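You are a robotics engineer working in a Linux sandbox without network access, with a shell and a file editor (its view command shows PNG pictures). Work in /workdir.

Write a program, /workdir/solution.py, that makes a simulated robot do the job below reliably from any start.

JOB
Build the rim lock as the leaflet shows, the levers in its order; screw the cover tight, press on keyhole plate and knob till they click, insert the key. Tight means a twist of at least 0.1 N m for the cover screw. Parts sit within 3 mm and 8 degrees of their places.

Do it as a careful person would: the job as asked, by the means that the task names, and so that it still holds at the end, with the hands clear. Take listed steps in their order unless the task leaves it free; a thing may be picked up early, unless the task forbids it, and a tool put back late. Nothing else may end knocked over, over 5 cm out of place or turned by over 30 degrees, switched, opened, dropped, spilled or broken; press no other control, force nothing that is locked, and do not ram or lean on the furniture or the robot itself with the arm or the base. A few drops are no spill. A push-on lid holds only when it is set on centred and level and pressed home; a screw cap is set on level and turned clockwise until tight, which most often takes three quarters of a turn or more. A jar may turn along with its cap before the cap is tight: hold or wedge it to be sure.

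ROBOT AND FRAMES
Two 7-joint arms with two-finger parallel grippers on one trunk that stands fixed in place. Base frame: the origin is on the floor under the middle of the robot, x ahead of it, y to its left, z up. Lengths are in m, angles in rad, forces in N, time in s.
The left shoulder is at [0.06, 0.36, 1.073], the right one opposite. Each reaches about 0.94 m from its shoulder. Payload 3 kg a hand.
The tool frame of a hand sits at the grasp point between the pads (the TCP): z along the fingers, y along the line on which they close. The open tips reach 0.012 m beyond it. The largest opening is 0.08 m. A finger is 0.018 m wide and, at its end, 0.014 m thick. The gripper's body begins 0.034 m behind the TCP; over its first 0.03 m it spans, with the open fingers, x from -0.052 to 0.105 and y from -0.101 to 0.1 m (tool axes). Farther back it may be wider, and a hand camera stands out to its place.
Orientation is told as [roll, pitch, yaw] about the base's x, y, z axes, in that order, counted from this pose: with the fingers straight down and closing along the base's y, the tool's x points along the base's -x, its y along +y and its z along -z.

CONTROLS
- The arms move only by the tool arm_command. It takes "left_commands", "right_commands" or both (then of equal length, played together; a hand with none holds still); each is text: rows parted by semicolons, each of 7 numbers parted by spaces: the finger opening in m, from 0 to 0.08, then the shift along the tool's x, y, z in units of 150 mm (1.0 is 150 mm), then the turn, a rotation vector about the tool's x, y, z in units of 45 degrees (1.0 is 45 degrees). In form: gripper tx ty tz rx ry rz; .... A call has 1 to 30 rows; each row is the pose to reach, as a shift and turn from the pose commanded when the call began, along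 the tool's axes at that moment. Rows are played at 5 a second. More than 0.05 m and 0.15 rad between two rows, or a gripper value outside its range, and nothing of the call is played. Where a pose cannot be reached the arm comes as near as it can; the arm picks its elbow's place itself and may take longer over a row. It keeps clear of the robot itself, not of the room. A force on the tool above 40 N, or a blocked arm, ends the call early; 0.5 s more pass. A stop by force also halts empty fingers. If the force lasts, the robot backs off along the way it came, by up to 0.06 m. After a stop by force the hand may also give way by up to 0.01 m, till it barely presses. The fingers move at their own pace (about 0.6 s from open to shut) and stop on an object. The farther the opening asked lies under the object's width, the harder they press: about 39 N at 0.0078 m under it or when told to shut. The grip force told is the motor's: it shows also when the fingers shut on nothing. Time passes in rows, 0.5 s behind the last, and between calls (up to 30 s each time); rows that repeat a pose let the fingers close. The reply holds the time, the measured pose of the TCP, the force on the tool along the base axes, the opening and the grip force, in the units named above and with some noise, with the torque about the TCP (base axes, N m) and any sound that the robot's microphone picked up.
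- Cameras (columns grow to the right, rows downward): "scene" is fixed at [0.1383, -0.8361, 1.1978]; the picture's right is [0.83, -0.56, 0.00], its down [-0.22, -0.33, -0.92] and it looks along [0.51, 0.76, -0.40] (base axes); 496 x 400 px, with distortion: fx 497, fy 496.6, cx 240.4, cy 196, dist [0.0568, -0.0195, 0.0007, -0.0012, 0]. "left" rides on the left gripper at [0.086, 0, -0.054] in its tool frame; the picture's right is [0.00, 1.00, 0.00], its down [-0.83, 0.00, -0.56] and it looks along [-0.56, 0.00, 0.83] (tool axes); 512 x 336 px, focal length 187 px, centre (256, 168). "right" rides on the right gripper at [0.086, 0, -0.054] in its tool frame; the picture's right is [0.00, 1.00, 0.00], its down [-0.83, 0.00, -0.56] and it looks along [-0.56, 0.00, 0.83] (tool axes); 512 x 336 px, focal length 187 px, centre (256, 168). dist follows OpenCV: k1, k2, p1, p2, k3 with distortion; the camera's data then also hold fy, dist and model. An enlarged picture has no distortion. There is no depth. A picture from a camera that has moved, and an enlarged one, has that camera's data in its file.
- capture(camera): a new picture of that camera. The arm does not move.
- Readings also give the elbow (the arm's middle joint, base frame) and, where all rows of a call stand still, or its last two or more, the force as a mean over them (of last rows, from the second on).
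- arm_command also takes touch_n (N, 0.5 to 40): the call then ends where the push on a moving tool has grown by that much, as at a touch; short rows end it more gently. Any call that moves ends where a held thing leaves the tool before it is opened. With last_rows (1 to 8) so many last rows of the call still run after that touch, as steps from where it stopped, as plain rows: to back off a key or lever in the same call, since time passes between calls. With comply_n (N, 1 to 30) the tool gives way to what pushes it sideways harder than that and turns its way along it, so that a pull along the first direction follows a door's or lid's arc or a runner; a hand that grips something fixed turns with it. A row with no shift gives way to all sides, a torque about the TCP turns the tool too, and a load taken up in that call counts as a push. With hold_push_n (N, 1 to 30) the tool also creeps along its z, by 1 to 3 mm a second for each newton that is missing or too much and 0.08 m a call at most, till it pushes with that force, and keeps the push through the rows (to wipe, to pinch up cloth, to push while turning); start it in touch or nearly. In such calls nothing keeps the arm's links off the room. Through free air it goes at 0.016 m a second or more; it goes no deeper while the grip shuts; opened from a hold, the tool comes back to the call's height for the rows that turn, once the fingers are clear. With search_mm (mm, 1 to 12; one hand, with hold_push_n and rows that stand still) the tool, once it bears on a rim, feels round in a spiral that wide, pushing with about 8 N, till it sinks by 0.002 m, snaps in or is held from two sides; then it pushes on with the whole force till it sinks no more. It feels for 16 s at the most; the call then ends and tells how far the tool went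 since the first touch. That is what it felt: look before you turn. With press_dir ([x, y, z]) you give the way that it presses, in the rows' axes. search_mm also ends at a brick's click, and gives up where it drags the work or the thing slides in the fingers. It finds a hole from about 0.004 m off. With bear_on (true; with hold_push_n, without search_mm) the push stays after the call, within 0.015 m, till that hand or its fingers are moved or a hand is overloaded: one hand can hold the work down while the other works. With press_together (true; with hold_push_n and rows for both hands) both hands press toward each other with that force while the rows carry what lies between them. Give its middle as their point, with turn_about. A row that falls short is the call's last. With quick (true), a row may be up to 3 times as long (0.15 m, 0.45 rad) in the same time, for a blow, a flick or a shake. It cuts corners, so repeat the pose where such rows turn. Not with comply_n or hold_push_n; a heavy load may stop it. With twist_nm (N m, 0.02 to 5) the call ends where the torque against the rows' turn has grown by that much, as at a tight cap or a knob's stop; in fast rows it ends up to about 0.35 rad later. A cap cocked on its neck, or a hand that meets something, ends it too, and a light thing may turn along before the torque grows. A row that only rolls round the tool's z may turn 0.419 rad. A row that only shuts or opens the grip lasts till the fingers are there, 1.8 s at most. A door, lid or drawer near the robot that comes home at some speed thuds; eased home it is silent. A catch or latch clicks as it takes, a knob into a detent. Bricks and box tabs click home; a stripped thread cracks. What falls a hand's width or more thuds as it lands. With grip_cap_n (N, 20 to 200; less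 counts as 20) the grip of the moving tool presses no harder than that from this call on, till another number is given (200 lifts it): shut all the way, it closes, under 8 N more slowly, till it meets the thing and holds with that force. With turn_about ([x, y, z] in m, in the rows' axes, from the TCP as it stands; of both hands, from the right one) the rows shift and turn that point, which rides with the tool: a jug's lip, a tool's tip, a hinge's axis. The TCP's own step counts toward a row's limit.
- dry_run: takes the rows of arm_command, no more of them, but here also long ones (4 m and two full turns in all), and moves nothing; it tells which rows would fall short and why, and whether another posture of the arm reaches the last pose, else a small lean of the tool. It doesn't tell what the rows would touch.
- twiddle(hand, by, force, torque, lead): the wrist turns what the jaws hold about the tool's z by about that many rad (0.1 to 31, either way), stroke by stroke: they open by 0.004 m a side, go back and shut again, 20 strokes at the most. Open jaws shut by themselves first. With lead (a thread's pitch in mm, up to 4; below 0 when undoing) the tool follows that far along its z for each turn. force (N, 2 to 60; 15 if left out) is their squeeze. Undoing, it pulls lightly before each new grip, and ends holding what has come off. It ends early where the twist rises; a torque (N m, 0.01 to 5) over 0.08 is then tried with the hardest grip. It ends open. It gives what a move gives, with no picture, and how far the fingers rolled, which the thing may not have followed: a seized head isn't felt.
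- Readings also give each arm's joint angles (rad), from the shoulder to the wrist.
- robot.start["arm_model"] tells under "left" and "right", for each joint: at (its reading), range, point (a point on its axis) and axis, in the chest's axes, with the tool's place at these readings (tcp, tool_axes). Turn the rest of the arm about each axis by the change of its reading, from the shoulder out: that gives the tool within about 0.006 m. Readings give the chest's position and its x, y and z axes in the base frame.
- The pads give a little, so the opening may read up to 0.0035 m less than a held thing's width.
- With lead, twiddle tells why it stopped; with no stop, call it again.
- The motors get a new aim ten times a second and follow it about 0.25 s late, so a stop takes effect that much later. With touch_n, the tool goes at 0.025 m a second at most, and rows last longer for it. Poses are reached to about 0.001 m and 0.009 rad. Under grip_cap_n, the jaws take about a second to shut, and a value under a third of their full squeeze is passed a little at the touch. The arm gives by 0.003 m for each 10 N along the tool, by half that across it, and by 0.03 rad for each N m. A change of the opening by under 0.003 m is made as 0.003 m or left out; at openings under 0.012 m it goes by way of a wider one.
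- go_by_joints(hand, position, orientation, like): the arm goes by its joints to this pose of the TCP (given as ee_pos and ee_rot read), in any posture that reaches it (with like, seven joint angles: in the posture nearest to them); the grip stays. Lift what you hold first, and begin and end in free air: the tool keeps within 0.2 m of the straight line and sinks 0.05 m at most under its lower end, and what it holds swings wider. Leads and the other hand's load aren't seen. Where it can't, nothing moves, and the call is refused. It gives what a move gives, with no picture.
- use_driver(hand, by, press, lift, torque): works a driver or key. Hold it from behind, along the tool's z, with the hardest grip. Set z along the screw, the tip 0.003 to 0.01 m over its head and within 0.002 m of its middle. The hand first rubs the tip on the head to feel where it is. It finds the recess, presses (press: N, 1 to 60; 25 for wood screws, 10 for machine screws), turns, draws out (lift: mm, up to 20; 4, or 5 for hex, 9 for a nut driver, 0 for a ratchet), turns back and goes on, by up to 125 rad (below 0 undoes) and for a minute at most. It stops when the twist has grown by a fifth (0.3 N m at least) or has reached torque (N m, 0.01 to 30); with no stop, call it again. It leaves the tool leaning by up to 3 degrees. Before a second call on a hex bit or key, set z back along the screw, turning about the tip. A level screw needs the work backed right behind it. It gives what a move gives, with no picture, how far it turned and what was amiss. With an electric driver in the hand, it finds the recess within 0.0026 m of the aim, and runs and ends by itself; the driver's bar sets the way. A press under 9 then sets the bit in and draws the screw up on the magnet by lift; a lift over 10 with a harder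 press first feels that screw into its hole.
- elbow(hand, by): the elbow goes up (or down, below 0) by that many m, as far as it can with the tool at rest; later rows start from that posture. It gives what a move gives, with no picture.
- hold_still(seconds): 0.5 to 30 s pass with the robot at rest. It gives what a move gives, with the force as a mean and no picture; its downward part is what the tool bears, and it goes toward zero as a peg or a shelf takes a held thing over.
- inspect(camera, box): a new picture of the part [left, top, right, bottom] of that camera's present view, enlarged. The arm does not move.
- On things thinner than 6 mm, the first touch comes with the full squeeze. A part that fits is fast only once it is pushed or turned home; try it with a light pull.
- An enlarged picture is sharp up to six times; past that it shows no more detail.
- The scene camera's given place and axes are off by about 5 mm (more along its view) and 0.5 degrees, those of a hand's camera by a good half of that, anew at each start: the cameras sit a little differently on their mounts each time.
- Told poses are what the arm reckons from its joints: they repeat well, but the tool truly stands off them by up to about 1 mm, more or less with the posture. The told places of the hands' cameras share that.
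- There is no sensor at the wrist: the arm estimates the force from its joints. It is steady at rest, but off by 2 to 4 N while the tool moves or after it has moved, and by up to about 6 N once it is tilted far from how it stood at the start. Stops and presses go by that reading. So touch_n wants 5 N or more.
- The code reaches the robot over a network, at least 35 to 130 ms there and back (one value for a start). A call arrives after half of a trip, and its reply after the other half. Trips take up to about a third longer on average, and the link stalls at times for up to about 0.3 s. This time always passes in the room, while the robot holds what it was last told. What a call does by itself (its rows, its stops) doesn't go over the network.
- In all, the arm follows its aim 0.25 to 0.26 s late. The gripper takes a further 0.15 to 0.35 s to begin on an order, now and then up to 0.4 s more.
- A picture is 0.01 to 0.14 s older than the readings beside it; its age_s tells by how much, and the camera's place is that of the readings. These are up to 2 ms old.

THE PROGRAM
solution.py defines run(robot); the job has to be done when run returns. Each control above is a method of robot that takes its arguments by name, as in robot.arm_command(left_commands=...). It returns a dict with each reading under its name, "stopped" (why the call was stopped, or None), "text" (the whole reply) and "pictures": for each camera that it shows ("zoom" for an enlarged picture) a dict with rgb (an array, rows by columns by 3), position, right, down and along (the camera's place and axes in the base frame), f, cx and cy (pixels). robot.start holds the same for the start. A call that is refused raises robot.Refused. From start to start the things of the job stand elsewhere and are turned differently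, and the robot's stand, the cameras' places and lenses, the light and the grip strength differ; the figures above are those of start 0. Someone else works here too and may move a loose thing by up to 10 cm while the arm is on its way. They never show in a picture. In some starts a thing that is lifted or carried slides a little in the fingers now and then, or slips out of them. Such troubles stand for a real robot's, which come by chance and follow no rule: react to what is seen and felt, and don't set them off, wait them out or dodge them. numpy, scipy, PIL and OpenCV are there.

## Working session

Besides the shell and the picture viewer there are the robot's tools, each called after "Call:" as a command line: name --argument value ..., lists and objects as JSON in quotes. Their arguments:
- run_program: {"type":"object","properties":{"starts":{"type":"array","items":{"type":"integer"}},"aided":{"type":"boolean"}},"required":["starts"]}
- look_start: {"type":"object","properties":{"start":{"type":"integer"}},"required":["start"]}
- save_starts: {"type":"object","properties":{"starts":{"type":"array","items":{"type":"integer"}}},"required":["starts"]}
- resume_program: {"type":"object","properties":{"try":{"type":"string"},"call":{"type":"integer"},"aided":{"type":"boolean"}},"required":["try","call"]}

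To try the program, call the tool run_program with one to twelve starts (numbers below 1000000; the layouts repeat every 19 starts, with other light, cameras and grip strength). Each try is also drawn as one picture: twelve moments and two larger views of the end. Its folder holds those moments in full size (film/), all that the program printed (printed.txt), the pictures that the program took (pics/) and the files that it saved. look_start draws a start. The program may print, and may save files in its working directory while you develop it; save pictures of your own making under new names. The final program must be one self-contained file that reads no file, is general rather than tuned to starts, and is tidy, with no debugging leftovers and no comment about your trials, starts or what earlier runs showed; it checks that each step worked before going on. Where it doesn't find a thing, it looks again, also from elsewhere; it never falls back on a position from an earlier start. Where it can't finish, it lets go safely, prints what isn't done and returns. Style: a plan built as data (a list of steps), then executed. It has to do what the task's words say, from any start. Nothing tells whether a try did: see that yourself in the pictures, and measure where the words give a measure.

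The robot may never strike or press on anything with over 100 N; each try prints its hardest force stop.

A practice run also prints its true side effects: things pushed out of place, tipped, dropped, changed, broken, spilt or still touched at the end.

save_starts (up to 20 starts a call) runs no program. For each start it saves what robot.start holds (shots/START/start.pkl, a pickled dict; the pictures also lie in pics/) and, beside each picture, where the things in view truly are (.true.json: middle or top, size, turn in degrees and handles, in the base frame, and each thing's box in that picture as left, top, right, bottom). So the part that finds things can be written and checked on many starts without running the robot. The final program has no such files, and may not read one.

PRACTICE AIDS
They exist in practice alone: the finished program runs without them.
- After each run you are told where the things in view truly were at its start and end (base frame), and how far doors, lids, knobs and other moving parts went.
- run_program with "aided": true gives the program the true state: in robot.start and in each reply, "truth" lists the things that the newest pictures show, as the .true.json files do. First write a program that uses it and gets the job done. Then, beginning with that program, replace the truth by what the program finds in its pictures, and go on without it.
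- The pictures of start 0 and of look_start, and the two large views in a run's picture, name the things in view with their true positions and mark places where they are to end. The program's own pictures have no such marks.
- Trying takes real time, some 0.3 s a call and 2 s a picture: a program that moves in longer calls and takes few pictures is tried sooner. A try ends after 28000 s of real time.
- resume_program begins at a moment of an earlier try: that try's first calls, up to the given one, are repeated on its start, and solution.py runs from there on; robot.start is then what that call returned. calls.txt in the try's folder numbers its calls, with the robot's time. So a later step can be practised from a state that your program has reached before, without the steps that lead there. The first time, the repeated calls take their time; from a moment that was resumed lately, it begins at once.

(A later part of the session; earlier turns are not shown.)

```bash
cd /workdir; cat src/g_locksmith.py
```

```text
from f_lookout import *

# ----------------------------------------------------------------------------
# The skills
# ----------------------------------------------------------------------------


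@dataclass
class Seat:
    """Where a part belongs in the case.

    It has to be lined up from `entry` mm above, and is home when it bears less than `slack` mm
    above. `mates` are points of fitted parts, as (name, point), that it follows. A part that
    would hide the case is held `aside` by that many mm for the cameras. One that might stay on
    the rim of its hole unnoticed is given a `wiggle`.
    """
    pose: np.ndarray
    entry: float
    slack: float = 3.0
    mates: tuple = ()
    aside: float = 0.0
    snaps: bool = False
    wiggle: bool = False


class Locksmith:
    """The left hand brings the parts from its side and watches; the right one builds."""

    CRUISE = TABLE + 110
    COMFORT, MOST_SLIDE = 780.0, 44.0
    FAR_POINTS = {"rack": (-26, 44, 0), "case": (26, 54, 0)}
    NUDGES = [(0, 0, 0), (0, 0, 0), (1, 0, 0), (0, 1, 0), (-1, 0, 0), (0, -1, 0)]
    SPINS = 9 * [(0, 0, 9)]
    PRESS, TIGHT, PITCH = 32.0, 0.12, 1.25

    def __init__(self, robot):
        self.robot, self.bench = robot, Bench()
        self.left, self.right = Arm(robot, "left"), Arm(robot, "right")
        self.lookout = Lookout(self.bench, (self.left, self.right))
        self.seats, self.lever_order, self.clicked = {}, None, set()
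        self.holder = self.held = self.grasp = None
        self.stops = 0

    def attempt(self, step):
        """Does a step, going at it afresh after each setback; tells whether it is done."""
        missing, self.stops = None, 0
        for count in range(step.tries):
            try:
                self.make_room()
                if missing:
                    self.find(missing, count)
                step.skill(self, *step.arguments)
                return True
            except (Setback, self.robot.Refused) as setback:
                print(f"{step.label}: {setback}")
                missing = getattr(setback, "missing", None)
        return False

    def stand_back(self):
        """Puts down what is held and takes both hands clear of the work."""
        for action in (self.make_room, self.put_back, lambda: self.held and self.let_go(8),
                       lambda: self.park(self.left), lambda: self.park(self.right)):
            try:
                action()
            except (Setback, self.robot.Refused) as setback:
                print(f"while standing back: {setback}")

    # -- getting about

    def other(self, arm):
        return self.left if arm is self.right else self.right

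    def carry(self, arm, *targets, **options):
        """Moves an arm; a part that it holds goes along."""
        done = arm.move(*targets, **options)
        self.note_hold()
        return done

    def note_hold(self):
        """Notes where the held part is, or about where it has fallen."""
        if not self.held:
            return
        name, arm, grasp = self.held, self.holder, self.grasp
        place = arm.pose @ inverse(grasp.tool)
        if arm.width > 1.5 and "left the tool" not in arm.text:
            self.bench.loose[name] = place
            return
        self.holder = self.held = None
        fall = Relief(self.bench.bodies(name), 0.5).clearance(apply(place, KINDS[name].shape.points))
        self.bench.loose[name] = next((end for end in (grasp.source, grasp.target) if apart(end, place) < 8),
                                      lifted(place, -fall))
        near = apart(grasp.target, place) < 8
        raise Setback(f"the {name} slipped out of the {arm.side} hand", None if near else name)

    def travel(self, arm, goal, opening=None):
        """Goes to the goal over all that is in the way, and feels its way down among the things.

        A part is carried no higher than needed. The fingers take the opening before they come down.
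        """
        points = np.vstack([finger_points(arm.width)[::6], PALM_SKIN[::3]])
        start, height, without = arm.aim, max(arm.aim[2, 3], goal[2, 3]), []
        if arm is self.holder:
            points = np.vstack([points, apply(inverse(self.grasp.tool), KINDS[self.held].shape.points[::3])])
            without = [self.held]
        elif apart(start, goal) > 40:
            height = max(height, self.CRUISE)
        relief = Relief(self.bench.bodies(*without), 8.0)
        ends = [lifted(end, height - end[2, 3]) for end in (start, goal)]
        path = [ends[0], *arm.way(*ends, 6.0, 3.0)]
        rise = max(0.0, 9 + 15 * min(self.stops, 3) - min(relief.clearance(apply(tool, points)) for tool in path))
        first, last = (arm.within_reach(lifted(end, rise)) for end in ends)
        over = lifted(goal, np.clip(self.CRUISE - goal[2, 3], 0, last[2, 3] - goal[2, 3]))
        free = self.carry(arm, first, first, last, last, over)
        if free and opening is not None:
            arm.set_opening(opening)
        if free and over[2, 3] > goal[2, 3] + 0.1:
            free = self.carry(arm, goal, step=5, touch_n=12)
        if not free:
            self.stops += 1
            raise Setback(f"the {arm.side} arm was stopped on its way")

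    def park(self, arm):
        if np.abs(arm.aim - arm.parking).max() > 3:
            self.travel(arm, arm.parking)

    def make_room(self):
        """Parks an arm that was in the other one's way, or that has come to the end of a joint."""
        for arm in (self.right, self.left):
            trouble, arm.text = arm.text, ""
            if "other arm" in trouble:
                self.park(self.other(arm))
            elif "at its end" in trouble:
                arm.unwind()
                self.note_hold()

    def give_way(self, arm, place, distance):
        if apart(arm.aim, place) < distance:
            self.park(arm)

    def watch(self, place):
        """Puts the left camera where it sees this place from the side, under the right hand."""
        goal = flat(*place[:2, 3], 850, -50) @ shift(x=-240 - 30 * min(self.stops, 2)) @ turn("y", -20) @ DOWN
        if np.abs(self.left.aim - goal).max() > 15:
            self.travel(self.left, goal)
        self.left.set_opening(80)

    # -- finding things

    def take_stock(self):
        for arm in (self.left, self.right):
            arm.opening = 80.0
            arm.move(lifted(arm.aim, max(0, 1040 - arm.aim[2, 3])), flat(680, 235 * arm.sign, 1040) @ DOWN)
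        for arm in (self.left, self.right):
            viewpoints = [flat(x, y * arm.sign, z, yaw * arm.sign) @ DOWN for x, y, z, yaw in
                          ((680, 235, 1040, 0), (700, 300, 1000, -35), (720, 200, 1060, 25), (620, 260, 960, 0))]
            if not any(arm.move(viewpoint) and arm.calibrate() for viewpoint in viewpoints):
                raise Setback(f"the {arm.side} camera does not show its fingers clearly")
            if not any(arm.move(viewpoint) and self.lookout.survey(arm) for viewpoint in viewpoints):
                raise Setback(f"not all parts were found on the {arm.side}")

    def read_leaflet(self):
        arm = self.right
        self.left.move(flat(620, 330, 1000) @ DOWN)
        for x, y, z, pitch in ((720, -70, 1090, 30), (740, 0, 1060, 40), (740, -180, 1040, 40)):
            arm.move(flat(x, y, z) @ turn("y", -pitch) @ DOWN)
            self.lever_order = self.lookout.read_leaflet(arm)
            if self.lever_order:
                return
        raise Setback("the leaflet could not be read")

    def circle(self, arm, point, height, back, swings):
        """Takes the arm to viewpoints round a point, one after the other."""
        heading = np.degrees(np.arctan2(*(point - arm.shoulder)[1::-1]))
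        for swing in swings:
            viewpoint = flat(*point[:2], height, heading + swing) @ shift(x=-back) @ DOWN
            self.travel(arm, arm.within_reach(viewpoint), 80)
            yield

    def find(self, name, count):
        """Searches round a thing's last known place from two sides; the higher the count, the wider."""
        self.put_back()
        shape, last = KINDS[name].shape, self.bench.pose(name)
        middle = apply(last, shape.middle)
        arm = self.left if middle[1] > 60 else self.right
        self.park(self.other(arm))
        reach = 100 + 20 * count + 0.7 * shape.radius
        area = (max(middle[0] - reach, 540), min(middle[0] + reach, 990), middle[1] - reach, middle[1] + reach)
        swings = (45, -15) if count % 2 else (-45, 15)
        pictures = [self.lookout.overview(arm, area)
                    for _ in self.circle(arm, middle, TABLE + 70 + reach, reach - 70, swings)]
        carrier = self.bench.carrier_of(name)
        for place in self.lookout.spot(pictures, carrier, area)[:1] if carrier else ():
            self.bench.put(carrier, place)
            if apart(last, self.bench.pose(name)) > 5:
                return
        fits = []
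        for place in self.lookout.spot(pictures, name, area, self.likely_places(name))[:3]:
            pictures = [arm.look(apply(place, shape.corners), 8)
                        for _ in self.circle(arm, apply(place, shape.middle), self.CRUISE, 10, (-35, 35))]
            fits.append(self.lookout.confirm(pictures, name, place))
            if fits[-1].score > self.lookout.CLEAR:
                break
        best = max(fits, key=lambda fit: fit.score, default=None)
        if best is None or best.share < self.lookout.SEEN:
            raise Setback(f"the {name} was not found", name)
        self.bench.put(name, best.pose)

    def likely_places(self, name):
        """Where a part is if it has dropped back into the rack or into its seat."""
        places = [self.bench.pose("rack") @ RACK_PLACES[name]] if name in RACK_PLACES else []
        return places + ([self.target_of(name)] if name in self.seats else [])

    # -- taking and leaving things

    def approach(self, arm, name, choose):
        """Comes over a thing and looks at it; gives a grasp for where it lies now, with the hand turned as it is."""
        grasp = choose()
        for _ in range(3):
            if grasp is None:
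                raise Setback(f"no way to take the {name}", name)
            tool = grasp.source @ grasp.tool
            over = lifted(tool, np.clip(68 + (tool - tool @ MOUNT)[2, 3], 30, 70))
            self.travel(arm, over, max(grasp.opening, 30))
            self.lookout.check(arm, name)
            kept, grasp = replace(grasp, source=KINDS[name].nearest(self.bench.pose(name), grasp.source)), choose()
            if grasp and grasp.is_under(over):
                return grasp
            if kept.is_under(over) and Planner(self.bench, name).has_room(
                    arm, kept.source @ kept.tool, [kept.opening], Planner.TIGHT):
                return kept
        raise Setback(f"the {name} does not lie still")

    def take(self, arm, name, choose):
        grasp = self.approach(arm, name, choose)
        tool = grasp.source @ grasp.tool
        arm.opening = grasp.opening
        arm.move(lifted(tool, 30), lifted(tool, 14))
        arm.lower(14 + grasp.grip.sink)
        if arm.pose[2, 3] > tool[2, 3] + max(2, 0.35 * (grasp.grip.level - grasp.grip.tips)):
            arm.move(lifted(tool, 30))
            raise Setback(f"the fingers met something on their way to the {name}", name)
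        if not arm.grip(grasp.grip.width):
            arm.set_opening(grasp.opening)
            arm.move(lifted(tool, 30))
            raise Setback(f"the fingers did not shut on the {name}", name)
        self.holder, self.held, self.grasp = arm, name, grasp
        grasp.tool = inverse(grasp.source) @ lifted(tool, arm.pose[2, 3] - tool[2, 3])

    def let_go(self, gap):
        """Takes the push off the held part, opens by the gap and rises."""
        arm = self.holder
        self.note_hold()
        self.holder = self.held = None
        if np.linalg.norm((arm.pose - arm.aim)[:3, 3]) > 1.5:
            arm.play([pose(arm.pose[:3, 3], arm.aim[:3, :3])])
        arm.set_opening(arm.width + gap)
        arm.move(lifted(arm.aim, 30), step=8)

    def lay_down(self, place, gap):
        arm, name, tool = self.holder, self.held, place @ self.grasp.tool
        self.travel(arm, lifted(tool, 8))
        arm.lower(8.5)
        if arm.pose[2, 3] > tool[2, 3] + 6.5:
            self.carry(arm, lifted(arm.aim, 10))
            raise Setback(f"the {name} met something as it was laid down")
        self.let_go(gap)
        self.bench.loose[name] = place

    def put_back(self):
        """Leaves the held part on the bare table if it stands there, else where it was taken."""
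        if not self.held:
            return
        arm, grasp, planner = self.holder, self.grasp, Planner(self.bench, self.held)
        self.park(self.other(arm))
        place = None
        if planner.kind.stands and planner.suits(grasp, lifted(pose(), 0.5)):
            place = planner.free_place(pose(), (arm, grasp))
        self.lay_down(grasp.source if place is None else place, grasp.opening - grasp.grip.width)

    def slide(self, arm, name, distance):
        """Draws a thing toward the arm along the table."""
        self.take(arm, name, lambda: Planner(self.bench, name).slide(arm, distance))
        grasp = self.grasp
        arm.move(grasp.target @ inverse(grasp.source) @ arm.aim, step=4)
        self.bench.put(name, arm.pose @ inverse(grasp.tool))
        self.let_go(6)

    def draw_near(self, name):
        """Slides the rack or the case till its farthest place is in easy reach of the right hand."""
        distance = apart(self.bench.pose(name) @ pose(self.FAR_POINTS[name]), pose(self.right.shoulder))
        distance = min(distance - self.COMFORT, self.MOST_SLIDE)
        if distance > 8 and Planner(self.bench, name).slide(self.right, distance):
            self.park(self.left)
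            self.slide(self.right, name, distance)

    def relay(self, name, arms):
        """Lays a part where the right hand can take it further, upright if possible; tells whether an arm could."""
        kind, lying = KINDS[name], self.bench.pose(name)
        rests = [kind.righted(lying), *kind.rests()[1:]] if is_toppled(lying) else [pose()]
        for rest, arm in product(rests, arms):
            def choose():
                return Planner(self.bench, name).hand_over(arm, self.right, self.bench.pose(name),
                                                           self.target_of(name), rest)

            if tilt_of(rest) < 135 and choose():
                self.park(self.other(arm))
                self.take(arm, name, choose)
                self.lay_down(self.grasp.target, 8)
                if not is_toppled(rest):
                    self.bench.loose[name] = self.grasp.target @ inverse(rest)
                return True
        return False

    def fetch(self, name):
        """Gets a part into the right hand, by way of a free place on the table where that is plainer."""
        def direct(source):
            return next(Planner(self.bench, name).grasps(self.right, source, self.target_of(name)), None)

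        kind, plainest = KINDS[name], direct(None)
        if plainest is None:
            self.draw_near("case")
            raise Setback(f"no way to put the {name} in its place", "case")
        if self.bench.carrier_of(name) == "rack" and direct(self.bench.pose(name)) is None:
            self.draw_near("rack")
        for _ in range(4):
            toppled = is_toppled(self.bench.pose(name))
            grasp = None if toppled and kind.stands else direct(self.bench.pose(name))
            if grasp:
                if not toppled and grasp.lean() > plainest.lean() + 4:
                    self.relay(name, [self.left])
                self.give_way(self.left, self.bench.pose(name), 300)
                return self.take(self.right, name, lambda: direct(self.bench.pose(name)))
            if not self.relay(name, [self.right, self.left] if toppled else [self.left, self.right]):
                if toppled or not kind.handles:
                    break
                self.park(self.right)
                self.slide(self.left, name, 70)
        raise Setback(f"no way to take the {name} to its place", name)

    # -- building

    def target_of(self, name):
        """A part's seat in the base frame, moved as far as its mates sit off their own seats."""
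        seat, change = self.seats[name], np.eye(4)
        if seat.mates:
            planned = np.array([apply(self.seats[mate].pose, point) for mate, point in seat.mates])
            actual = np.array([apply(self.bench.built[mate], point) for mate, point in seat.mates])
            a, b = ((points - points.mean(0)) @ (1, 1j, 0) for points in (planned, actual))
            angle = wrap(np.degrees(np.angle(np.vdot(a, b))), 90)
            change = shift(*actual.mean(0)[:2]) @ turn("z", angle) @ shift(*-planned.mean(0)[:2])
        return self.bench.pose("case") @ change @ seat.pose

    def aim_for(self, name):
        """The tool's pose with the held part in its seat."""
        return KINDS[name].nearest(self.target_of(name), self.grasp.target) @ self.grasp.tool

    def hover_for(self, name):
        seat, home = self.seats[name], self.aim_for(name)
        return pose(-seat.aside * upright(home)[:3, 0]) @ lifted(home, seat.entry + 4)

    def note_built(self, name, place):
        """Notes a part's measured place in the case, level and at its seat's height."""
        place = inverse(self.bench.pose("case")) @ place @ shift(z=KINDS[name].height())
        self.bench.loose.pop(name, None)
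        self.bench.built[name] = flat(*place[:2, 3], self.seats[name].pose[2, 3], yaw_of(place))

    def line_up(self, name):
        """Brings the held part over its seat, by what both cameras see of it and of the lock."""
        arm, corners = self.right, KINDS[name].shape.corners
        for _ in range(3):
            views = self.lookout.view_lock((arm, self.left), apply(self.bench.pose(name), corners))
            fit = self.lookout.in_hand(views, name, arm.pose, self.grasp)
            if fit.share < self.lookout.SEEN:
                self.put_back()
                raise Setback(f"the {name} was not in the hand as it was taken")
            self.grasp.tool = inverse(fit.pose) @ arm.pose
            self.note_hold()
            for mate in {mate for mate, _ in self.seats[name].mates}:
                seen = self.lookout.in_lock(views, mate, self.bench.pose(mate), 0.3)
                if seen.share > self.lookout.SEEN:
                    self.note_built(mate, seen.pose)
            goal, points = self.hover_for(name), apply(fit.pose, corners)
            if np.linalg.norm(apply(goal @ inverse(arm.pose), points) - points, axis=1).max() < 4:
                return
            self.carry(arm, goal)

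    def insert(self, name):
        """Lowers the held part into its seat; where it bears too early, looks and tries again."""
        arm, seat = self.right, self.seats[name]
        self.give_way(self.left, self.target_of(name), 210)
        self.travel(arm, self.hover_for(name))
        self.watch(self.target_of(name))
        hides_yaw = KINDS[name].period and not KINDS[name].shows_yaw
        for x, y, spin in self.NUDGES + (self.SPINS if hides_yaw else []):
            self.grasp.tool = turn("z", spin) @ self.grasp.tool
            self.line_up(name)
            home = shift(x, y) @ self.aim_for(name)
            if apart(arm.aim, home) > 8:
                self.carry(arm, lifted(home, seat.entry + 4), step=15)
            arm.settle(lifted(home, seat.entry + 1), 0.25)
            arm.lower(seat.entry + 3)
            if seat.wiggle:
                arm.wiggle()
            self.note_hold()
            if arm.pose[2, 3] < home[2, 3] + seat.slack:
                return
            above = lifted(arm.aim, home[2, 3] + seat.entry + 4 - arm.aim[2, 3])
            self.carry(arm, above, above, self.hover_for(name), step=8)
            if not Planner(self.bench, name).has_room(arm, home, [arm.width], Planner.BRUSHING):
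                break
        self.put_back()
        raise Setback(f"the {name} did not go into its place")

    def look_at(self, place, points):
        """Both hands' views of these points at a place in the lock."""
        arm = self.right
        if np.linalg.norm((arm.aim - place)[:3, 3]) > 125:
            self.give_way(self.left, place, 210)
            self.travel(arm, flat(*place[:2, 3], TABLE + 120) @ DOWN)
        self.watch(place)
        return self.lookout.view_lock((arm, self.left), points)

    def sits(self, name):
        """Measures a part that should be in its seat, and notes where it is."""
        kind, place = KINDS[name], self.bench.pose(name)
        self.bench.built[name] = self.seats[name].pose
        try:
            views = self.look_at(place, apply(place, kind.shape.corners))
        finally:
            del self.bench.built[name]
        seat = kind.nearest(self.bench.pose("case") @ self.seats[name].pose, place)
        fit = self.lookout.in_lock(views, name, seat, 1.0)
        if fit.share < self.lookout.SEEN:
            raise Setback(f"the {name} does not show in its place", name)
        middle = pose(kind.shape.middle)
        error = to_vector(inverse(kind.nearest(seat, fit.pose) @ middle) @ fit.pose @ middle)
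        self.bench.loose[name] = fit.pose
        return np.linalg.norm(error[:3]) < 2.7 and np.degrees(np.linalg.norm(error[3:])) < 7

    def seated_tool(self, name):
        """The tool's pose with the held part exactly in its seat, whatever its mates do."""
        seat = self.bench.pose("case") @ self.seats[name].pose
        return KINDS[name].nearest(seat, self.bench.pose(name)) @ self.grasp.tool

    def straighten(self, name):
        """Shifts a part that has clicked home to the middle of its play, without lifting it."""
        arm = self.right
        self.take(arm, name, lambda: next(Planner(self.bench, name).grasps(arm, self.bench.pose(name), None), None))
        arm.move(shift(*(self.seated_tool(name) - arm.pose)[:2, 3]) @ arm.aim, step=1)

    def fit(self, name, seat):
        """Puts a part into the case, unless it has fallen into its seat by itself."""
        self.seats[name], arm = seat, self.right
        if self.held and self.holder is not arm:
            self.put_back()
        if not self.held:
            if np.linalg.norm((self.bench.pose(name) - self.target_of(name))[:3, 3]) < 8 and self.sits(name):
                return self.note_built(name, self.bench.pose(name))
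            (self.straighten if name in self.clicked else self.fetch)(name)
        if name not in self.clicked:
            clicks = arm.clicks
            self.insert(name)
            if seat.snaps and arm.clicks == clicks:
                arm.press(self.seated_tool(name), self.PRESS)
            if seat.snaps and arm.clicks > clicks:
                self.clicked.add(name)
        self.let_go(Planner.RELEASE)
        if not self.sits(name):
            raise Setback(f"the {name} does not sit right")
        self.note_built(name, self.bench.pose(name))

    def fit_lever(self, level, seat):
        self.fit(self.lever_order[level], seat)

    def stand_over(self, name, tips):
        """The handiest upright pose of the right hand over a fitted part, its tips at this height in the case."""
        place = self.bench.pose("case") @ shift(*self.bench.built[name][:2, 3], tips + TIP_REACH)
        tools = [place @ turn("z", yaw) @ DOWN for yaw in range(0, 360, 15)]
        relief = Relief(self.bench.bodies(name), 1.5)
        roomy = [tool for tool in tools if relief.clearance(apply(tool, finger_points(19))) > 0.2]
        return min(roomy or tools, key=self.right.strain)

    def press_home(self, name):
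        """Presses on a part with shut fingers till it clicks, unless it has done so already."""
        if name in self.clicked:
            return
        arm, clicks = self.right, self.right.clicks
        top = self.bench.built[name][2, 3] + KINDS[name].height()
        self.travel(arm, self.stand_over(name, top + 30), 30)
        self.lookout.view_lock([arm], apply(self.bench.pose(name), KINDS[name].shape.corners))
        over = self.stand_over(name, top + 12)
        self.travel(arm, over, 0)
        arm.lower(14)
        arm.press(over, self.PRESS)
        arm.move(lifted(arm.aim, 30), step=8)
        if arm.clicks == clicks:
            raise Setback(f"the {name} did not click")
        self.clicked.add(name)

    def head_gap(self, name):
        """How far a screw's head is known to stand above the cover."""
        return self.bench.built[name][2, 3] + 11 - LID

    def measure_screw(self, name):
        place, seat = self.bench.pose(name), self.bench.built[name]
        views = self.look_at(place, apply(place, SCREW.shape.corners))
        fit = self.lookout.in_lock(views, name, self.bench.pose("case") @ shift(*seat[:2, 3], 19.5), 0.9, 4.5)
        if fit.share < self.lookout.SEEN:
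            self.bench.loose[name] = self.bench.pose("case") @ self.bench.built.pop(name)
            raise Setback(f"the {name} does not show in its place", name)
        self.bench.built[name] = shift(*seat[:2, 3], (inverse(self.bench.pose("case")) @ fit.pose)[2, 3])

    def turn_screw(self, name):
        """Feels for the cover beside a screw and turns it home from just above that; tells whether it is firm."""
        arm, tool, firm = self.right, self.stand_over(name, LID), False
        self.give_way(self.left, tool, 350)
        self.travel(arm, lifted(tool, 14), 19)
        arm.lower(17, 5)
        cover = arm.pose[2, 3] - tool[2, 3]
        if cover < 2.5:
            arm.settle(lifted(tool, cover + 1.0), 0.4, 3)
            firm = arm.screw(SCREW.grips[0].width, max(self.head_gap(name), 0) / self.PITCH + 1.2, self.TIGHT)
        arm.move(lifted(arm.aim, 30), step=8)
        return firm

    def tighten(self, name):
        """Turns a screw with the fingers till it stands the twist with its head on the cover."""
        if name not in self.bench.built:
            self.fit(name, self.seats[name])
        firm = self.turn_screw(name)
        self.measure_screw(name)
        if not firm or self.head_gap(name) > 0.7:
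            raise Setback(f"the {name} is not tight yet")
```

```bash
cd /workdir; cat src/e_bench.py src/h_plan.py
```

```text
from d_arm import *

# ----------------------------------------------------------------------------
# What is known of the things on the bench, and which grasps that leaves
# ----------------------------------------------------------------------------


class Setback(Exception):
    """Something did not go as planned; the step starts again, after a search for what is `missing`."""

    def __init__(self, reason, missing=None):
        super().__init__(reason)
        self.missing = missing


class Relief:
    """A height map of the table and the bodies on it, each widened by the margin, or narrowed."""

    CORNER, EXTENT, STEP = np.array([450.0, -750.0]), np.array([750.0, 1500.0]), 0.05

    def __init__(self, bodies, margin):
        self.cell = max(0.2, margin / 4)
        self.heights = np.zeros((self.EXTENT / self.cell).astype(int), np.uint16)
        brush = 1 + int(2 * margin / self.cell)
        solids = [apply(place, solid) for shape, place in bodies for solid in shape.volumes]
        for solid in sorted(solids, key=lambda corners: corners[:, 2].max()):
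            outline = cv2.convexHull(np.ascontiguousarray(self.cells(solid)[:, ::-1]))
            top = int(max(solid[:, 2].max() - TABLE, 0) / self.STEP)
            cv2.fillConvexPoly(self.heights, outline, top)
            cv2.polylines(self.heights, [outline], True, top, max(brush, 1))
        if margin < 0:
            self.heights = cv2.erode(self.heights, np.ones((-brush, -brush), np.uint8))

    def cells(self, points):
        return np.rint((points[..., :2] - self.CORNER) / self.cell).astype(np.int32)

    def clearance(self, points):
        """How far the points could sink before one of them touches."""
        cells = np.clip(self.cells(points), 0, np.array(self.heights.shape) - 1)
        return (points[..., 2] - TABLE - self.STEP * self.heights[cells[..., 0], cells[..., 1]]).min(-1)

    def settled(self, shape, place, way=(0, 0, 1)):
        """The pose moved along the way till the shape rests on what is under it; None if it can't lie there."""
        gaps = self.clearance(apply(place, shape.points)[:, None, None] + at_height(arc(0, 0, 1, count=4), 0)[:, None])
        gaps = gaps.max(1)
        near = gaps[gaps > -5]
        if len(near) < 0.7 * len(gaps) or near.min() > 6:
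            return None
        return pose(-near.min() * np.divide(way, way[2])) @ place


@dataclass
class Grasp:
    """`tool` is the tool's pose in the part's frame; the part goes from `source` to `target`."""
    grip: Grip
    tool: np.ndarray
    source: np.ndarray
    target: np.ndarray
    opening: float

    def lean(self):
        return tilt_of(self.tool @ DOWN)

    def is_under(self, tool):
        """Whether a hand in this pose is turned about as the grasp needs it."""
        return np.abs(to_vector(inverse(tool) @ self.source @ self.tool)[3:]).max() < 0.2


class Bench:
    """`loose` holds poses in the base frame, `built` the poses of fitted parts in the case."""

    def __init__(self):
        self.loose, self.built = {}, {}

    def pose(self, name):
        return self.loose["case"] @ self.built[name] if name in self.built else self.loose[name]

    def kind(self, name):
        return CLOSED_CASE if name == "case" and "cover" in self.built else KINDS[name]

    def carrier_of(self, name):
        """The rack, the tray or the case, if this thing rests on one of them."""
        if name in self.built:
            return "case"
        middle = apply(self.loose[name], KINDS[name].shape.middle)
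        for carrier in ("rack", "tray"):
            if carrier in self.loose and 5 < self.loose[name][2, 3] - TABLE < 18:
                below = apply(inverse(self.loose[carrier]), [middle]) * (1, 1, 0) + (0, 0, 1)
                if KINDS[carrier].shape.contains(below)[0]:
                    return carrier
        return None

    def load_of(self, name):
        """The things that ride on this one."""
        return [part for part in (*self.loose, *self.built) if self.carrier_of(part) == name]

    def put(self, name, place):
        """Notes a thing's new pose; what rides on it goes along."""
        for part in set(self.load_of(name)) & set(self.loose):
            self.loose[part] = place @ inverse(self.loose[name]) @ self.loose[part]
        self.loose[name] = place

    def bodies(self, *without):
        return [(KINDS[name].shape, self.pose(name))
                for name in (*self.loose, *self.built) if name not in without]

    def ground_of(self, name):
        """The relief of all that this thing might lie on."""
        return Relief(self.bodies(name, *self.load_of(name)), 0.0)


class Planner:
    """Finds grasps of one part that the arms reach and the other things leave room for."""

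    FRONT, MIDDLE = 575.0, flat(680, 20, TABLE)
    RELEASE = 2.4
    ROOMY, TIGHT, BRUSHING = 1.5, 0.0, -1.0
    COSTS = {ROOMY: 0, TIGHT: 10, BRUSHING: 100}

    def __init__(self, bench, name):
        self.bench, self.name = bench, name
        self.kind, others = KINDS[name], bench.bodies(name)
        self.relief = lru_cache(maxsize=None)(lambda margin: Relief(others, margin))

    def has_room(self, arm, tool, openings, margin):
        """Whether the hand can come straight down to this pose."""
        least = 0.2 if margin > 0 else -0.6
        return (arm.reaches(tool) and arm.reaches(lifted(tool, 60))
                and all(self.relief(margin).clearance(apply(tool, finger_points(opening))) > least
                        for opening in openings)
                and self.relief(3.0).clearance(apply(tool, PALM_SKIN)) > 2.5)

    def easiest(self, arm, place, tool, openings, margin):
        """Among the part's alike poses, the handiest that leaves the hand room."""
        places = sorted(self.kind.alike(place), key=lambda alike: arm.strain(alike @ tool))
        return next((alike for alike in places if self.has_room(arm, alike @ tool, openings, margin)), None)

    def holds(self, arm, place, grips):
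        """The ways to hold the part as (grip, tool pose, margin), the plainest first."""
        ranked = []
        for rank, grip in enumerate(grips):
            for flip, lean in product((0, 180), grip.leans):
                tool = grip.tool(flip, lean)
                strain = min(arm.strain(alike @ tool) for alike in self.kind.alike(place)[::3])
                cost = 8 * rank / max(len(grips) - 1, 1) + max(lean, -2.5 * lean) + strain / 15
                ranked += [(cost + extra, grip, tool, margin) for margin, extra in self.COSTS.items()]
        return [row[1:] for row in sorted(ranked, key=lambda row: row[0])]

    def grasps(self, arm, source, target, grips=None):
        """The grasps with which this arm can take the part from source to target; None is anywhere."""
        if grips is None:
            grips = self.kind.grips if source is None else self.kind.grips_at(source)
        place = next(place for place in (target, source, self.MIDDLE) if place is not None)
        for grip, tool, margin in self.holds(arm, place, grips):
            end = None
            if target is not None:
                end = self.easiest(arm, target, tool, [grip.width, grip.width + self.RELEASE], margin)
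                if end is None:
                    continue
            if source is None:
                yield Grasp(grip, tool, None, end, grip.width + 12)
                continue
            for gap in (12, 7, 4) if margin > 0 else (7, 4, self.RELEASE):
                start = self.easiest(arm, source, tool, [grip.width, grip.width + gap], margin)
                if start is not None:
                    yield Grasp(grip, tool, start, end, grip.width + gap)
                    break

    def suits(self, grasp, rest):
        """Whether a hand that holds the part so could leave it on a bare table in this resting pose."""
        if tilt_of(rest @ grasp.tool @ DOWN) > 37:
            return False
        fingers, palm = (apply(grasp.tool, points) for points in (finger_points(grasp.grip.width + 3), PALM_SKIN))
        return (apply(rest, fingers)[:, 2].min() > 0.3 and apply(rest, palm)[:, 2].min() > 2.6
                and not self.kind.shape.hides(fingers, 1e4 * rest[2, :3]).any())

    def free_place(self, rest, *holds):
        """A pose on the bare table with much room round it, which is good for each (arm, grasp) of the holds."""
        relief, shape = self.relief(3.0), self.kind.shape
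        room = relief.cell * cv2.distanceTransform((relief.heights == 0).astype(np.uint8), cv2.DIST_L2, 3)
        outline, shifts = shape.points[::1 + len(shape.points) // 80], grid((100, 10), (200, 10))
        moves, ranked = np.array([pose(move) for move in shifts]), []
        for yaw in range(-180, 180, 15):
            place = self.MIDDLE @ turn("z", yaw) @ shift(*-apply(rest, shape.middle)[:2]) @ rest
            points = apply(place, outline) + shifts[:, None]
            cells = relief.cells(points)
            gaps = np.minimum(room[cells[..., 0], cells[..., 1]], points[..., 0] - self.FRONT).min(1)
            good = np.flatnonzero(gaps > 3)
            for arm, grasp in holds:
                good = good[arm.stretch(moves[good] @ place @ grasp.tool) < arm.LONGEST]
                good = good[relief.clearance(apply(place @ grasp.tool, PALM_SKIN[::16]) + shifts[good, None]) > 2.5]
            merits = np.minimum(gaps, 30) - 0.05 * np.linalg.norm(shifts, axis=1) - 0.03 * abs(wrap(yaw + 90))
            ranked += [(merits[i], moves[i] @ place) for i in good[np.argsort(-merits[good])[:15]]]
        for _, place in sorted(ranked, key=lambda row: -row[0]):
            places = [self.easiest(arm, place, grasp.tool, [grasp.grip.width + 12], self.ROOMY) for arm, grasp in holds]
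            if all(place is not None for place in places):
                return places[0]
        return None

    def suited(self, arm, source, target, lying, rests):
        """Grasps on the part as it is `lying` that suit the resting poses: a few for each way the pads face."""
        faced = Counter()
        for grasp in chain(*(self.grasps(arm, source, target, self.kind.grips_at(lying, spare))
                             for spare in (False, True))):
            facing = tuple(np.rint(grasp.tool[:3, 1]))
            if faced[facing] < 2 and all(self.suits(grasp, rest) for rest in rests):
                faced[facing] += 1
                yield grasp

    def hand_over(self, giver, taker, source, target, rest):
        """A grasp with which one arm lays the part in a resting pose where the other can take it further.

        That is to the target; a part that can stand is only stood upright if it rests on its side.
        """
        if not is_toppled(rest):
            taking = (replace(grasp, tool=inverse(rest) @ grasp.tool) for grasp in self.grasps(taker, None, target)
                      if self.kind.stands and self.suits(grasp, pose()))
        elif self.kind.stands:
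            taking = self.suited(taker, None, None, rest, [rest, self.kind.righted(rest)])
        else:
            taking = self.suited(taker, None, target, rest, [rest])
        taking = list(islice(taking, 2))
        rests = [self.kind.grounded(source), rest] if is_toppled(source) else [rest]
        for grasp in self.suited(giver, source, None, source, rests) if taking else ():
            for other in taking:
                grasp.target = self.free_place(rest, (giver, grasp), (taker, other))
                if grasp.target is not None:
                    return grasp
        return None

    def slide(self, arm, distance):
        """A grasp that slides the thing toward the arm, by as much of the distance as there is room for."""
        source = self.bench.pose(self.name)
        relief = Relief(self.bench.bodies(self.name, *self.bench.load_of(self.name)), 4.0)
        toward = pose(unit((arm.shoulder - apply(source, self.kind.shape.middle)) * (1, 1, 0)))
        moves = sorted(product(np.arange(distance, 0, -4.0), (0, 12, -12, 25, -25, 45, -45)),
                       key=lambda move: -move[0] * np.cos(np.radians(move[1])))
        grasps = list(islice(self.grasps(arm, source, None, self.kind.handles), 12))
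        for (length, angle), grasp in product(moves, grasps):
            points = apply(source, np.vstack([self.kind.shape.points + (0, 0, 1.5),
                                              apply(grasp.tool, finger_points(grasp.opening)[::4])]))
            move = length * (turn("z", angle) @ toward)[:3, 3]
            if all(relief.clearance(points + share * move) > 0 for share in (1, 0.75, 0.5, 0.25)):
                grasp.target = pose(move) @ source
                return grasp
        return None
from g_locksmith import *

# ----------------------------------------------------------------------------
# The plan
# ----------------------------------------------------------------------------


class Step:
    def __init__(self, label, skill, *arguments, tries=8):
        self.label, self.skill, self.arguments, self.tries = label, skill, arguments, tries


def fitting(name, *seat, **options):
    return Step(f"fit the {name}", Locksmith.fit, name, Seat(*seat, **options))


def on(name, *points):
    return tuple((name, point) for point in points)


PLAN = [
    Step("find the parts", Locksmith.take_stock),
    Step("read the leaflet", Locksmith.read_leaflet),
    Step("draw the rack into reach", Locksmith.draw_near, "rack"),
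    Step("draw the case into reach", Locksmith.draw_near, "case"),
    fitting("follower", flat(*HUB, FLOOR), 13),
    fitting("latch", flat(0.2, 22, FLOOR), 22),
    fitting("snib", flat(26, 54.5, FLOOR), 22),
    fitting("spring", flat(-28, 22, FLOOR), 10, slack=2.0),
    fitting("bolt", flat(0.2, -14, FLOOR), 28),
    fitting("link", flat(-28.9, 22, 11.4), 10, mates=on("follower", (0, -16, 17)) + on("latch", (-8, 0, 17))),
    *(Step(f"fit lever {level + 1}", Locksmith.fit_lever, level, Seat(flat(*PIVOT, 6 + 3 * level), 25 - 3 * level))
      for level in range(len(LEVERS))),
    fitting("cover", flat(0, 0, RIM), 7, slack=2.4, aside=45),
    fitting("first screw", flat(*SCREW_POSTS[0], 22.2), 5, slack=1.4, wiggle=True),
    Step("tighten the first screw", Locksmith.tighten, "first screw"),
    fitting("second screw", flat(*SCREW_POSTS[1], 22.2), 5, slack=1.4, wiggle=True),
    Step("tighten the second screw", Locksmith.tighten, "second screw"),
    fitting("spindle", flat(*HUB, 3.8), 24, slack=4, mates=on("follower", (-4, 0, 0), (4, 0, 0))),
    fitting("keyhole plate", flat(*KEYWAY, LID), 4.5, slack=2.4, snaps=True,
            mates=on("cover", (1, -38, 0), (19, -38, 0))),
    Step("press the keyhole plate till it clicks", Locksmith.press_home, "keyhole plate"),
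    fitting("rose", flat(*HUB, LID), 27, mates=on("spindle", (0, 0, 50))),
    fitting("key", flat(*KEYWAY, 1), 33, slack=4, mates=on("keyhole plate", (0, 0, 6))),
    fitting("knob", flat(*HUB, 36.8), 17.5, slack=5.5, snaps=True, mates=on("spindle", (-4, 0, 50), (4, 0, 50))),
    Step("press the knob till it clicks", Locksmith.press_home, "knob"),
]


def run(robot):
    locksmith, steps = Locksmith(robot), list(PLAN)
    while steps and locksmith.attempt(steps[0]):
        steps.pop(0)
    locksmith.stand_back()
    print("Not done: " + "; ".join(step.label for step in steps) if steps else "The rim lock is built.")
```

```bash
cd /workdir; cat src/f_lookout.py; cat w/x_twist.py; cat w/lg.sh w/ev.sh
```

```text
from e_bench import *

# ----------------------------------------------------------------------------
# Looking for things and measuring them
# ----------------------------------------------------------------------------

PAINTS = {"red": (1.0, 0.0, 0.0), "yellow": (1.0, 0.85, 0.0), "green": (0.0, 1.0, 0.2), "blue": (0.0, 0.25, 1.0)}
LEVERS = [f"{colour} lever" for colour in LEVER_COLOURS]
PAINTED = grid((6, 1), (7, 1)) + (16, 0, 3)


def colour_at(picture, points):
    pixels = picture.project(points)
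    pixels = np.rint(pixels[picture.inside(pixels)]).astype(int)
    return np.median(picture.rgb[pixels[:, 1], pixels[:, 0]], axis=0) if len(pixels) else np.zeros(3)


def tint_of(colour):
    return (colour + 1) / (colour + 1).sum()


def name_paints(samples):
    """Which lever each of five colour samples shows, and whether that is clear."""
    samples = np.asarray(samples, float) + 1
    best = None
    for order in permutations(LEVER_COLOURS):
        tints = np.log(samples / samples[order.index("white")])
        tints -= tints.mean(1, keepdims=True)
        matches = [unit(tint) @ unit(PAINTS[colour] - np.mean(PAINTS[colour]))
                   for tint, colour in zip(tints, order) if colour != "white"]
        if best is None or sum(matches) > sum(best[0]):
            best = matches, order
    return [f"{colour} lever" for colour in best[1]], min(best[0]) > 0.7


class Lookout:
    """Keeps the bench's poses true to what the hands' cameras see."""

    SIDES = {
        "left": ((570, 970, 0, 470), {"tray": 0, "bolt": 0, "latch": 0, "follower": 0, "rose": 8}),
        "right": ((570, 970, -580, 30), {"case": 3, "rack": 0, "cover": 0, "screwdriver": 0}),
    }
    FOUND, SEEN, SPOTTED, CLEAR, SURE = 0.42, 0.4, 0.5, 0.6, 0.75

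    def __init__(self, bench, arms):
        self.bench, self.arms, self.tints = bench, arms, {}

    def screen(self, pictures, arm, *without):
        """Tells the pictures what stands in their way."""
        hands = [body for other in self.arms for body in fingers_at(other.pose, other.width)]
        hands += [(PALM, other.pose) for other in self.arms if other is not arm]
        for picture in pictures:
            picture.blockers = hands + self.bench.bodies("mat", "leaflet", *without)
        return pictures

    def overview(self, arm, area, zoom=3):
        region = at_height(rectangle(area[0] - 20, area[1] + 20, area[2] - 30, area[3] + 30), TABLE)
        return arm.panorama(region, zoom)

    def survey(self, arm):
        """Notes what is still unknown on this arm's side; tells whether nothing is missing now."""
        area, heights = self.SIDES[arm.side]
        picture = self.overview(arm, area)
        for name, height in heights.items():
            if name not in self.bench.loose:
                fit = search(picture, KINDS[name], area, [TABLE + height])[0]
                if fit.score > self.FOUND:
                    self.bench.loose[name] = fit.pose
        wanted = list(heights)
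        if "case" in self.bench.loose:
            self.bench.loose.setdefault("mat", lifted(self.bench.pose("case"), -3))
        if "rack" in heights and "rack" in self.bench.loose:
            for name, place in RACK_PLACES.items():
                self.bench.loose.setdefault(name, self.bench.pose("rack") @ place)
        if "tray" in heights:
            wanted += LEVERS
            if LEVERS[0] not in self.bench.loose:
                self.find_levers(picture, area)
        return all(name in self.bench.loose for name in wanted)

    def find_levers(self, picture, area):
        places = []
        for fit in search(picture, LEVER, area, [TABLE + 16], count=14):
            middle = apply(fit.pose, LEVER.shape.middle)
            if fit.score > self.FOUND and all(
                    np.linalg.norm(middle - apply(other, LEVER.shape.middle)) > 25 for other in places):
                places.append(fit.pose)
        if len(places) >= len(LEVERS):
            samples = [colour_at(picture, apply(place, PAINTED)) for place in places[:len(LEVERS)]]
            names, clear = name_paints(samples)
            if clear:
                self.bench.loose.update(zip(names, places))
                self.tints.update(zip(names, map(tint_of, samples)))

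    def read_leaflet(self, arm):
        """The levers in the leaflet's order, from the icons of its five lever panels; None if unclear."""
        shape, sheet = KINDS["leaflet"].shape, flat(945, -80, TABLE + 8.4)
        picture = arm.panorama(apply(sheet, shape.corners * (1, 1.7, 1.1)), 3)
        guesses = best_guesses([picture], shape, [sheet @ turn("z", yaw) for yaw in np.arange(-16, 17, 1.5)],
                               grid((80, 4), (200, 4)), 3, 6)
        fit = best_fit([picture], shape, guesses, [10, 10, 1, 0.3, 0.3, 5], reaches=(6, 4, 3, 2, 1.5, 1.5))
        paints = [apply(fit.pose @ LEANING, grid((1, 0.25), (1, 0.25)) + icon) for icon in LEVER_ICONS]
        if fit.share < 0.7 or not picture.unblocked(np.vstack(paints), 3).all():
            return None
        self.bench.loose["leaflet"] = fit.pose
        names, clear = name_paints([colour_at(picture, paint) for paint in paints])
        return names if clear else None

    def is_itself(self, picture, name, place):
        """Tells a lever from the others by its paint."""
        if name not in LEVERS:
            return True
        paint = apply(place, PAINTED)
        paint = paint[picture.unblocked(paint)]
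        tint = tint_of(colour_at(picture, paint))
        return not len(paint) or name == min(LEVERS, key=lambda lever: np.abs(self.tints[lever] - tint).sum())

    def at_rest(self, name, fit, way=(0, 0, 1)):
        """The fit set down along the way into its place in the rack, or on what is under it, if that is near."""
        if name in RACK_PLACES:
            miss = (self.bench.pose("rack") @ RACK_PLACES[name] - fit.pose)[:3, 3]
            if np.linalg.norm(miss) < 8 and tilt_of(fit.pose) < 8:
                return Fit(pose(miss[2] * np.divide(way, way[2])) @ fit.pose, fit.share, fit.count)
        place = self.bench.ground_of(name).settled(self.bench.kind(name).shape, fit.pose, way)
        return fit if place is None else Fit(place, fit.share, fit.count)

    def spot(self, pictures, name, area, likely=()):
        """The poses in which two views of an area show a thing, the clearest first.

        It may be in one of the `likely` poses, or anywhere else, also on other things or on its side.
        """
        kind, ground = self.bench.kind(name), self.bench.ground_of(name)
        shape, heights = kind.shape, TABLE + np.array((2, 14, 28) if kind.grips else (2,))
        twins = [self.bench.pose(other) for other in (*self.bench.loose, *self.bench.built)
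                 if other != name and KINDS[other] is kind and (other in self.bench.loose or name not in LEVERS)]
        starts = []
        for picture in pictures:
            picture.blockers = picture.blockers[:2]
            for rough in search(picture, kind, area, heights, kind.rests(), count=12):
                sight = picture.camera[:3, 3] - apply(rough.pose, shape.middle)
                rises = TABLE + np.arange(-3, 40, 1.5) - shape.bottom(rough.pose)
                starts.append((rough.pose, np.outer(rises / sight[2], sight), False))
        starts += [(place, grid((3, 1), (3, 1), (3, 1)), True) for place in likely]
        self.hide_behind_others(pictures, name)
        fits = []
        for start, shifts, is_likely in starts:
            fit = best_fit(pictures, shape, best_guesses(pictures, shape, [start], shifts, 1.5, 1), [5, 5, 5, 4, 4, 5],
                           reaches=(3, 2, 1.5, 1, 0.7, 0.6), frame=pose(shape.middle))
            place = fit.pose if is_likely else ground.settled(shape, fit.pose)
            if (place is not None and fit.share > self.SPOTTED and self.is_itself(pictures[0], name, fit.pose)
                    and all(apart(place, twin) > 6 for twin in twins)):
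                fits.append((fit.score + 0.05 * is_likely, place))
        places = []
        for _, place in sorted(fits, key=lambda row: -row[0]):
            if all(np.abs(apply(place, shape.corners) - apply(other, shape.corners)).max() > 5 for other in places):
                places.append(place)
        return places

    def hide_behind_others(self, pictures, name):
        for picture in pictures:
            picture.blockers = picture.blockers[:2] + self.bench.bodies("mat", "leaflet", name,
                                                                        *self.bench.load_of(name))

    def confirm(self, pictures, name, guess):
        """Fits a thing to close pictures from several sides."""
        self.hide_behind_others(pictures, name)
        return self.at_rest(name, self.follow(pictures, self.bench.kind(name), guess, [3, 3, 3, 5, 5, 5], 4, 6, 4))

    def follow(self, pictures, kind, guess, doubt, reach, swing, rise=0.0, tilts=0):
        """Fits a thing near its guessed pose.

        It may be off by `reach` mm aside, `rise` mm in height, `swing` degrees of yaw and `tilts` steps of tilt.
        """
        if not kind.shows_yaw and tilt_of(guess) < 30:
            swing, doubt = 0, [*doubt[:5], 0.01]
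        slack = float(np.clip(reach / 8, 0.5, 1.5))
        step = np.degrees(2 * slack / kind.shape.radius)
        middle = pose(apply(guess, kind.shape.middle))
        places = [middle @ turn("zxy", angles) @ inverse(middle) @ guess
                  for angles in grid((swing, step), (tilts, 1), (tilts, 1)) * (1, *2 * [min(2 * step, 12)])]
        shifts = grid((reach, slack), (reach, slack), (rise, slack))
        guesses = best_guesses(pictures, kind.shape, places, shifts, slack, 2 + tilts)
        frame = pose(kind.shape.middle) @ level_frame(guess)
        return best_fit(pictures, kind.shape, [guess, *guesses], doubt, favour=0.03 + kind.vague, frame=frame)

    def check(self, arm, name):
        """Measures a loose thing anew from close by."""
        guess, kind = self.bench.pose(name), self.bench.kind(name)
        picture = arm.look(apply(guess, kind.shape.corners), 8)
        pictures = self.screen([picture], arm, name)
        fit = self.follow(pictures, kind, guess, [3, 3, 0.6, 0.4, 0.4, 4], 6, 6)
        if fit.share < self.SURE:
            askew = self.follow(pictures, kind, guess, [3, 3, 3, 6, 6, 4], 12, 12, 9, 2)
            if askew.share > max(fit.share + 0.12 + kind.vague, self.SPOTTED):
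                sight = picture.camera[:3, 3] - apply(askew.pose, kind.shape.middle)
                fit = self.at_rest(name, askew, sight)
        if fit.share < self.SEEN or not self.is_itself(picture, name, fit.pose):
            raise Setback(f"the {name} is not where it was", name)
        if self.bench.carrier_of(name) == "rack" and name in RACK_PLACES:
            rack = self.bench.pose("rack")
            if apart(fit.pose, rack @ RACK_PLACES[name]) < 8:
                self.bench.put("rack", pose((fit.pose - rack @ RACK_PLACES[name])[:3, 3]) @ rack)
        self.bench.put(name, fit.pose)

    def view_lock(self, arms, points):
        """Each arm's picture of these points; the first arm tells where the lock is, the others follow it."""
        kind, views = self.bench.kind("case"), []
        for arm in arms:
            guess = self.bench.pose("case")
            pair = [arm.look(apply(guess, kind.shape.corners)), arm.look(points, 6)]
            self.screen(pair, arm, "case", *(["cover"] if kind is CLOSED_CASE else []))
            fit = self.follow(pair, kind, guess, [3, 3, 1.5, 0.5, 0.5, 3], 9 if views else 5, 3)
            if fit.share > self.SEEN:
                if not views:
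                    self.bench.put("case", fit.pose)
                pair[1].camera = self.bench.pose("case") @ inverse(fit.pose) @ pair[1].camera
                views.append((arm, pair[1]))
            elif not views:
                raise Setback("the lock is not where it was", "case")
        return views

    def screened(self, views, name):
        return [self.screen([picture], arm, name)[0] for arm, picture in views]

    def in_hand(self, views, name, tool, grasp):
        """Fits a held part, which may have slid or swung between the pads, or been gripped askew."""
        kind, pictures, best = KINDS[name], self.screened(views, name), None
        spin = 0.01 if not kind.shows_yaw else 4 if grasp.grip.round else 0.7
        step = np.degrees(1.6 / kind.shape.radius)
        for slide, swing, cock in ((6, 3 * step, 0), (12, 30, 0), (6, 15, 24)):
            places = [tool @ turn("yxz", angles) @ inverse(grasp.tool) for angles in grid((swing, step), (cock, 8))]
            slides = grid((slide, 0.75), (cock / 8, 1), (slide, 0.75)) @ tool[:3, :3].T
            guesses = [tool @ inverse(grasp.tool), *best_guesses(pictures, kind.shape, places, slides, 0.75, 2)]
            fit = best_fit(pictures, kind.shape, guesses, [1.5, 0.4 + cock / 24, 1.5, 0.5 + cock / 8, 2, spin],
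                           favour=0.06 + kind.vague, frame=grasp.tool)
            if best is None or fit.share > best.share + 0.1 + kind.vague:
                best = fit
            if best.share > self.CLEAR:
                break
        return best

    def in_lock(self, views, name, guess, play, rise=0.0):
        """Fits a part in the lock; it may stand about `play` mm off the guess, and lean a little."""
        doubt = [1.5, 1.5, play, 2 * play, 2 * play, 3 * play]
        return self.follow(self.screened(views, name), KINDS[name], guess, doubt, 2 + play, 3 * play, rise, int(play))
def after(w):
    arm=w.right; name='first screw'; R=w.robot
    def M(n=3):
        return [R.hold_still(seconds=.5)['right_moment'][2] for _ in range(n)]
    def roll(deg,step=22,**o):
        n=int(abs(deg)/step)+1; a=arm.aim
        ok=arm.play([a@turn('z',deg*k/n) for k in range(1,n+1)],**o)
        return ok,round(float(np.degrees(to_vector(inverse(a)@arm.pose)[5])))
    try:
        tool=w.stand_over(name,LID)
        log('ROLL',arm.roll(tool),arm.roll(tool@turn('z',20)))
        w.park(w.left)
        w.travel(arm,lifted(tool,14),19); arm.lower(17,5)
        cover=arm.pose[2,3]-tool[2,3]
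        arm.settle(lifted(tool,cover+1.2),0.4,3)
        s=np.sign(arm.roll(tool@turn('z',20))-arm.roll(tool))
        roll(s*(47-arm.roll(tool))-120)
        for k in range(12):
            t0=time.time()
            arm.set_opening(0); wd=arm.width
            r=roll(240); m=M()
            arm.set_opening(18); m2=M(2); roll(-240)
            log('STROKE',k,'w',round(wd,1),r,m,m2,arm.pose[:3,3],round(time.time()-t0))
        roll(100)
        for tw in (0.1,0.1,0.14,0.14,0.18):
            r0=roll(40,8,twist_nm=tw); m0=M(2); roll(-r0[1])
            arm.set_opening(0); r=roll(40,8,twist_nm=tw); m=M(2); arm.set_opening(18); roll(-r[1])
            log('TWIST',tw,'open',r0,m0,'shut',r,m)
        for tw in (0.12,0.12):
            try:
                o=R.twiddle(hand='right',by=1.5,force=60,torque=tw); arm.read(o); arm.aim=arm.pose; arm.opening=arm.width
                log('TWID',tw,o['stopped'],o['fingers rolled'],o['strokes'])
            except R.Refused as e: log('REFUSED',e)
        arm.move(lifted(arm.aim,30),step=8)
        w.measure_screw(name); log('GAP',w.head_gap(name))
    except Exception: import traceback; print('CRASH',traceback.format_exc()[-500:])
#!/bin/bash
# usage: lg.sh try from_step [to_step]: compact log
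awk -v a=$2 -v b=${3:-$2} '/^STEP/{on=($2>=a&&$2<=b)} on' /workdir/runs/$1*/log.txt | sed -E "s/arm_com //; s/ +/ /g; s/\[ /[/g; s/ \]/]/g; s/\{'touch_n': ([0-9]+)(.0)?\}/T\1/; s/stopped in row ([0-9]+) \((\w+) hand\): the force on the tool changed by as much as was asked[^|]*/TOUCH@\1/; s/rows=/r/" | sed -E "s/ (left|right)_mean force: \[[^]]*\]( \|)?//g" | sed -E "s/ ?stops so far: [0-9]+, the hardest at [0-9]+ N( \|)?//" | cut -c1-${W:-170}
#!/bin/bash
# usage: ev.sh try from [to]: events only
W=${W:-150} /workdir/w/lg.sh $1 $2 $3 | sed -E 's/ (left|right)_mean force: \[[^]]*\]( \|)?//g; s/ real [0-9]+ cpu.*//' | grep -v -E '^ #[0-9]+ [lr] r[0-9]+ p=[^=]*w=[^=]*F=[^=]*t=[0-9]+ ?(left_mean.*|right_mean.*)?$' | awk '!/ (view_lock|spot) /{print; next} {for(i=1;i<NF;i++) if($i=="share"){ if(($2=="spot"&&$(i+1)>0.33)||($2=="view_lock"&&$(i+1)<0.5)) print}}' | grep -v -E "${X:-^$}"
```

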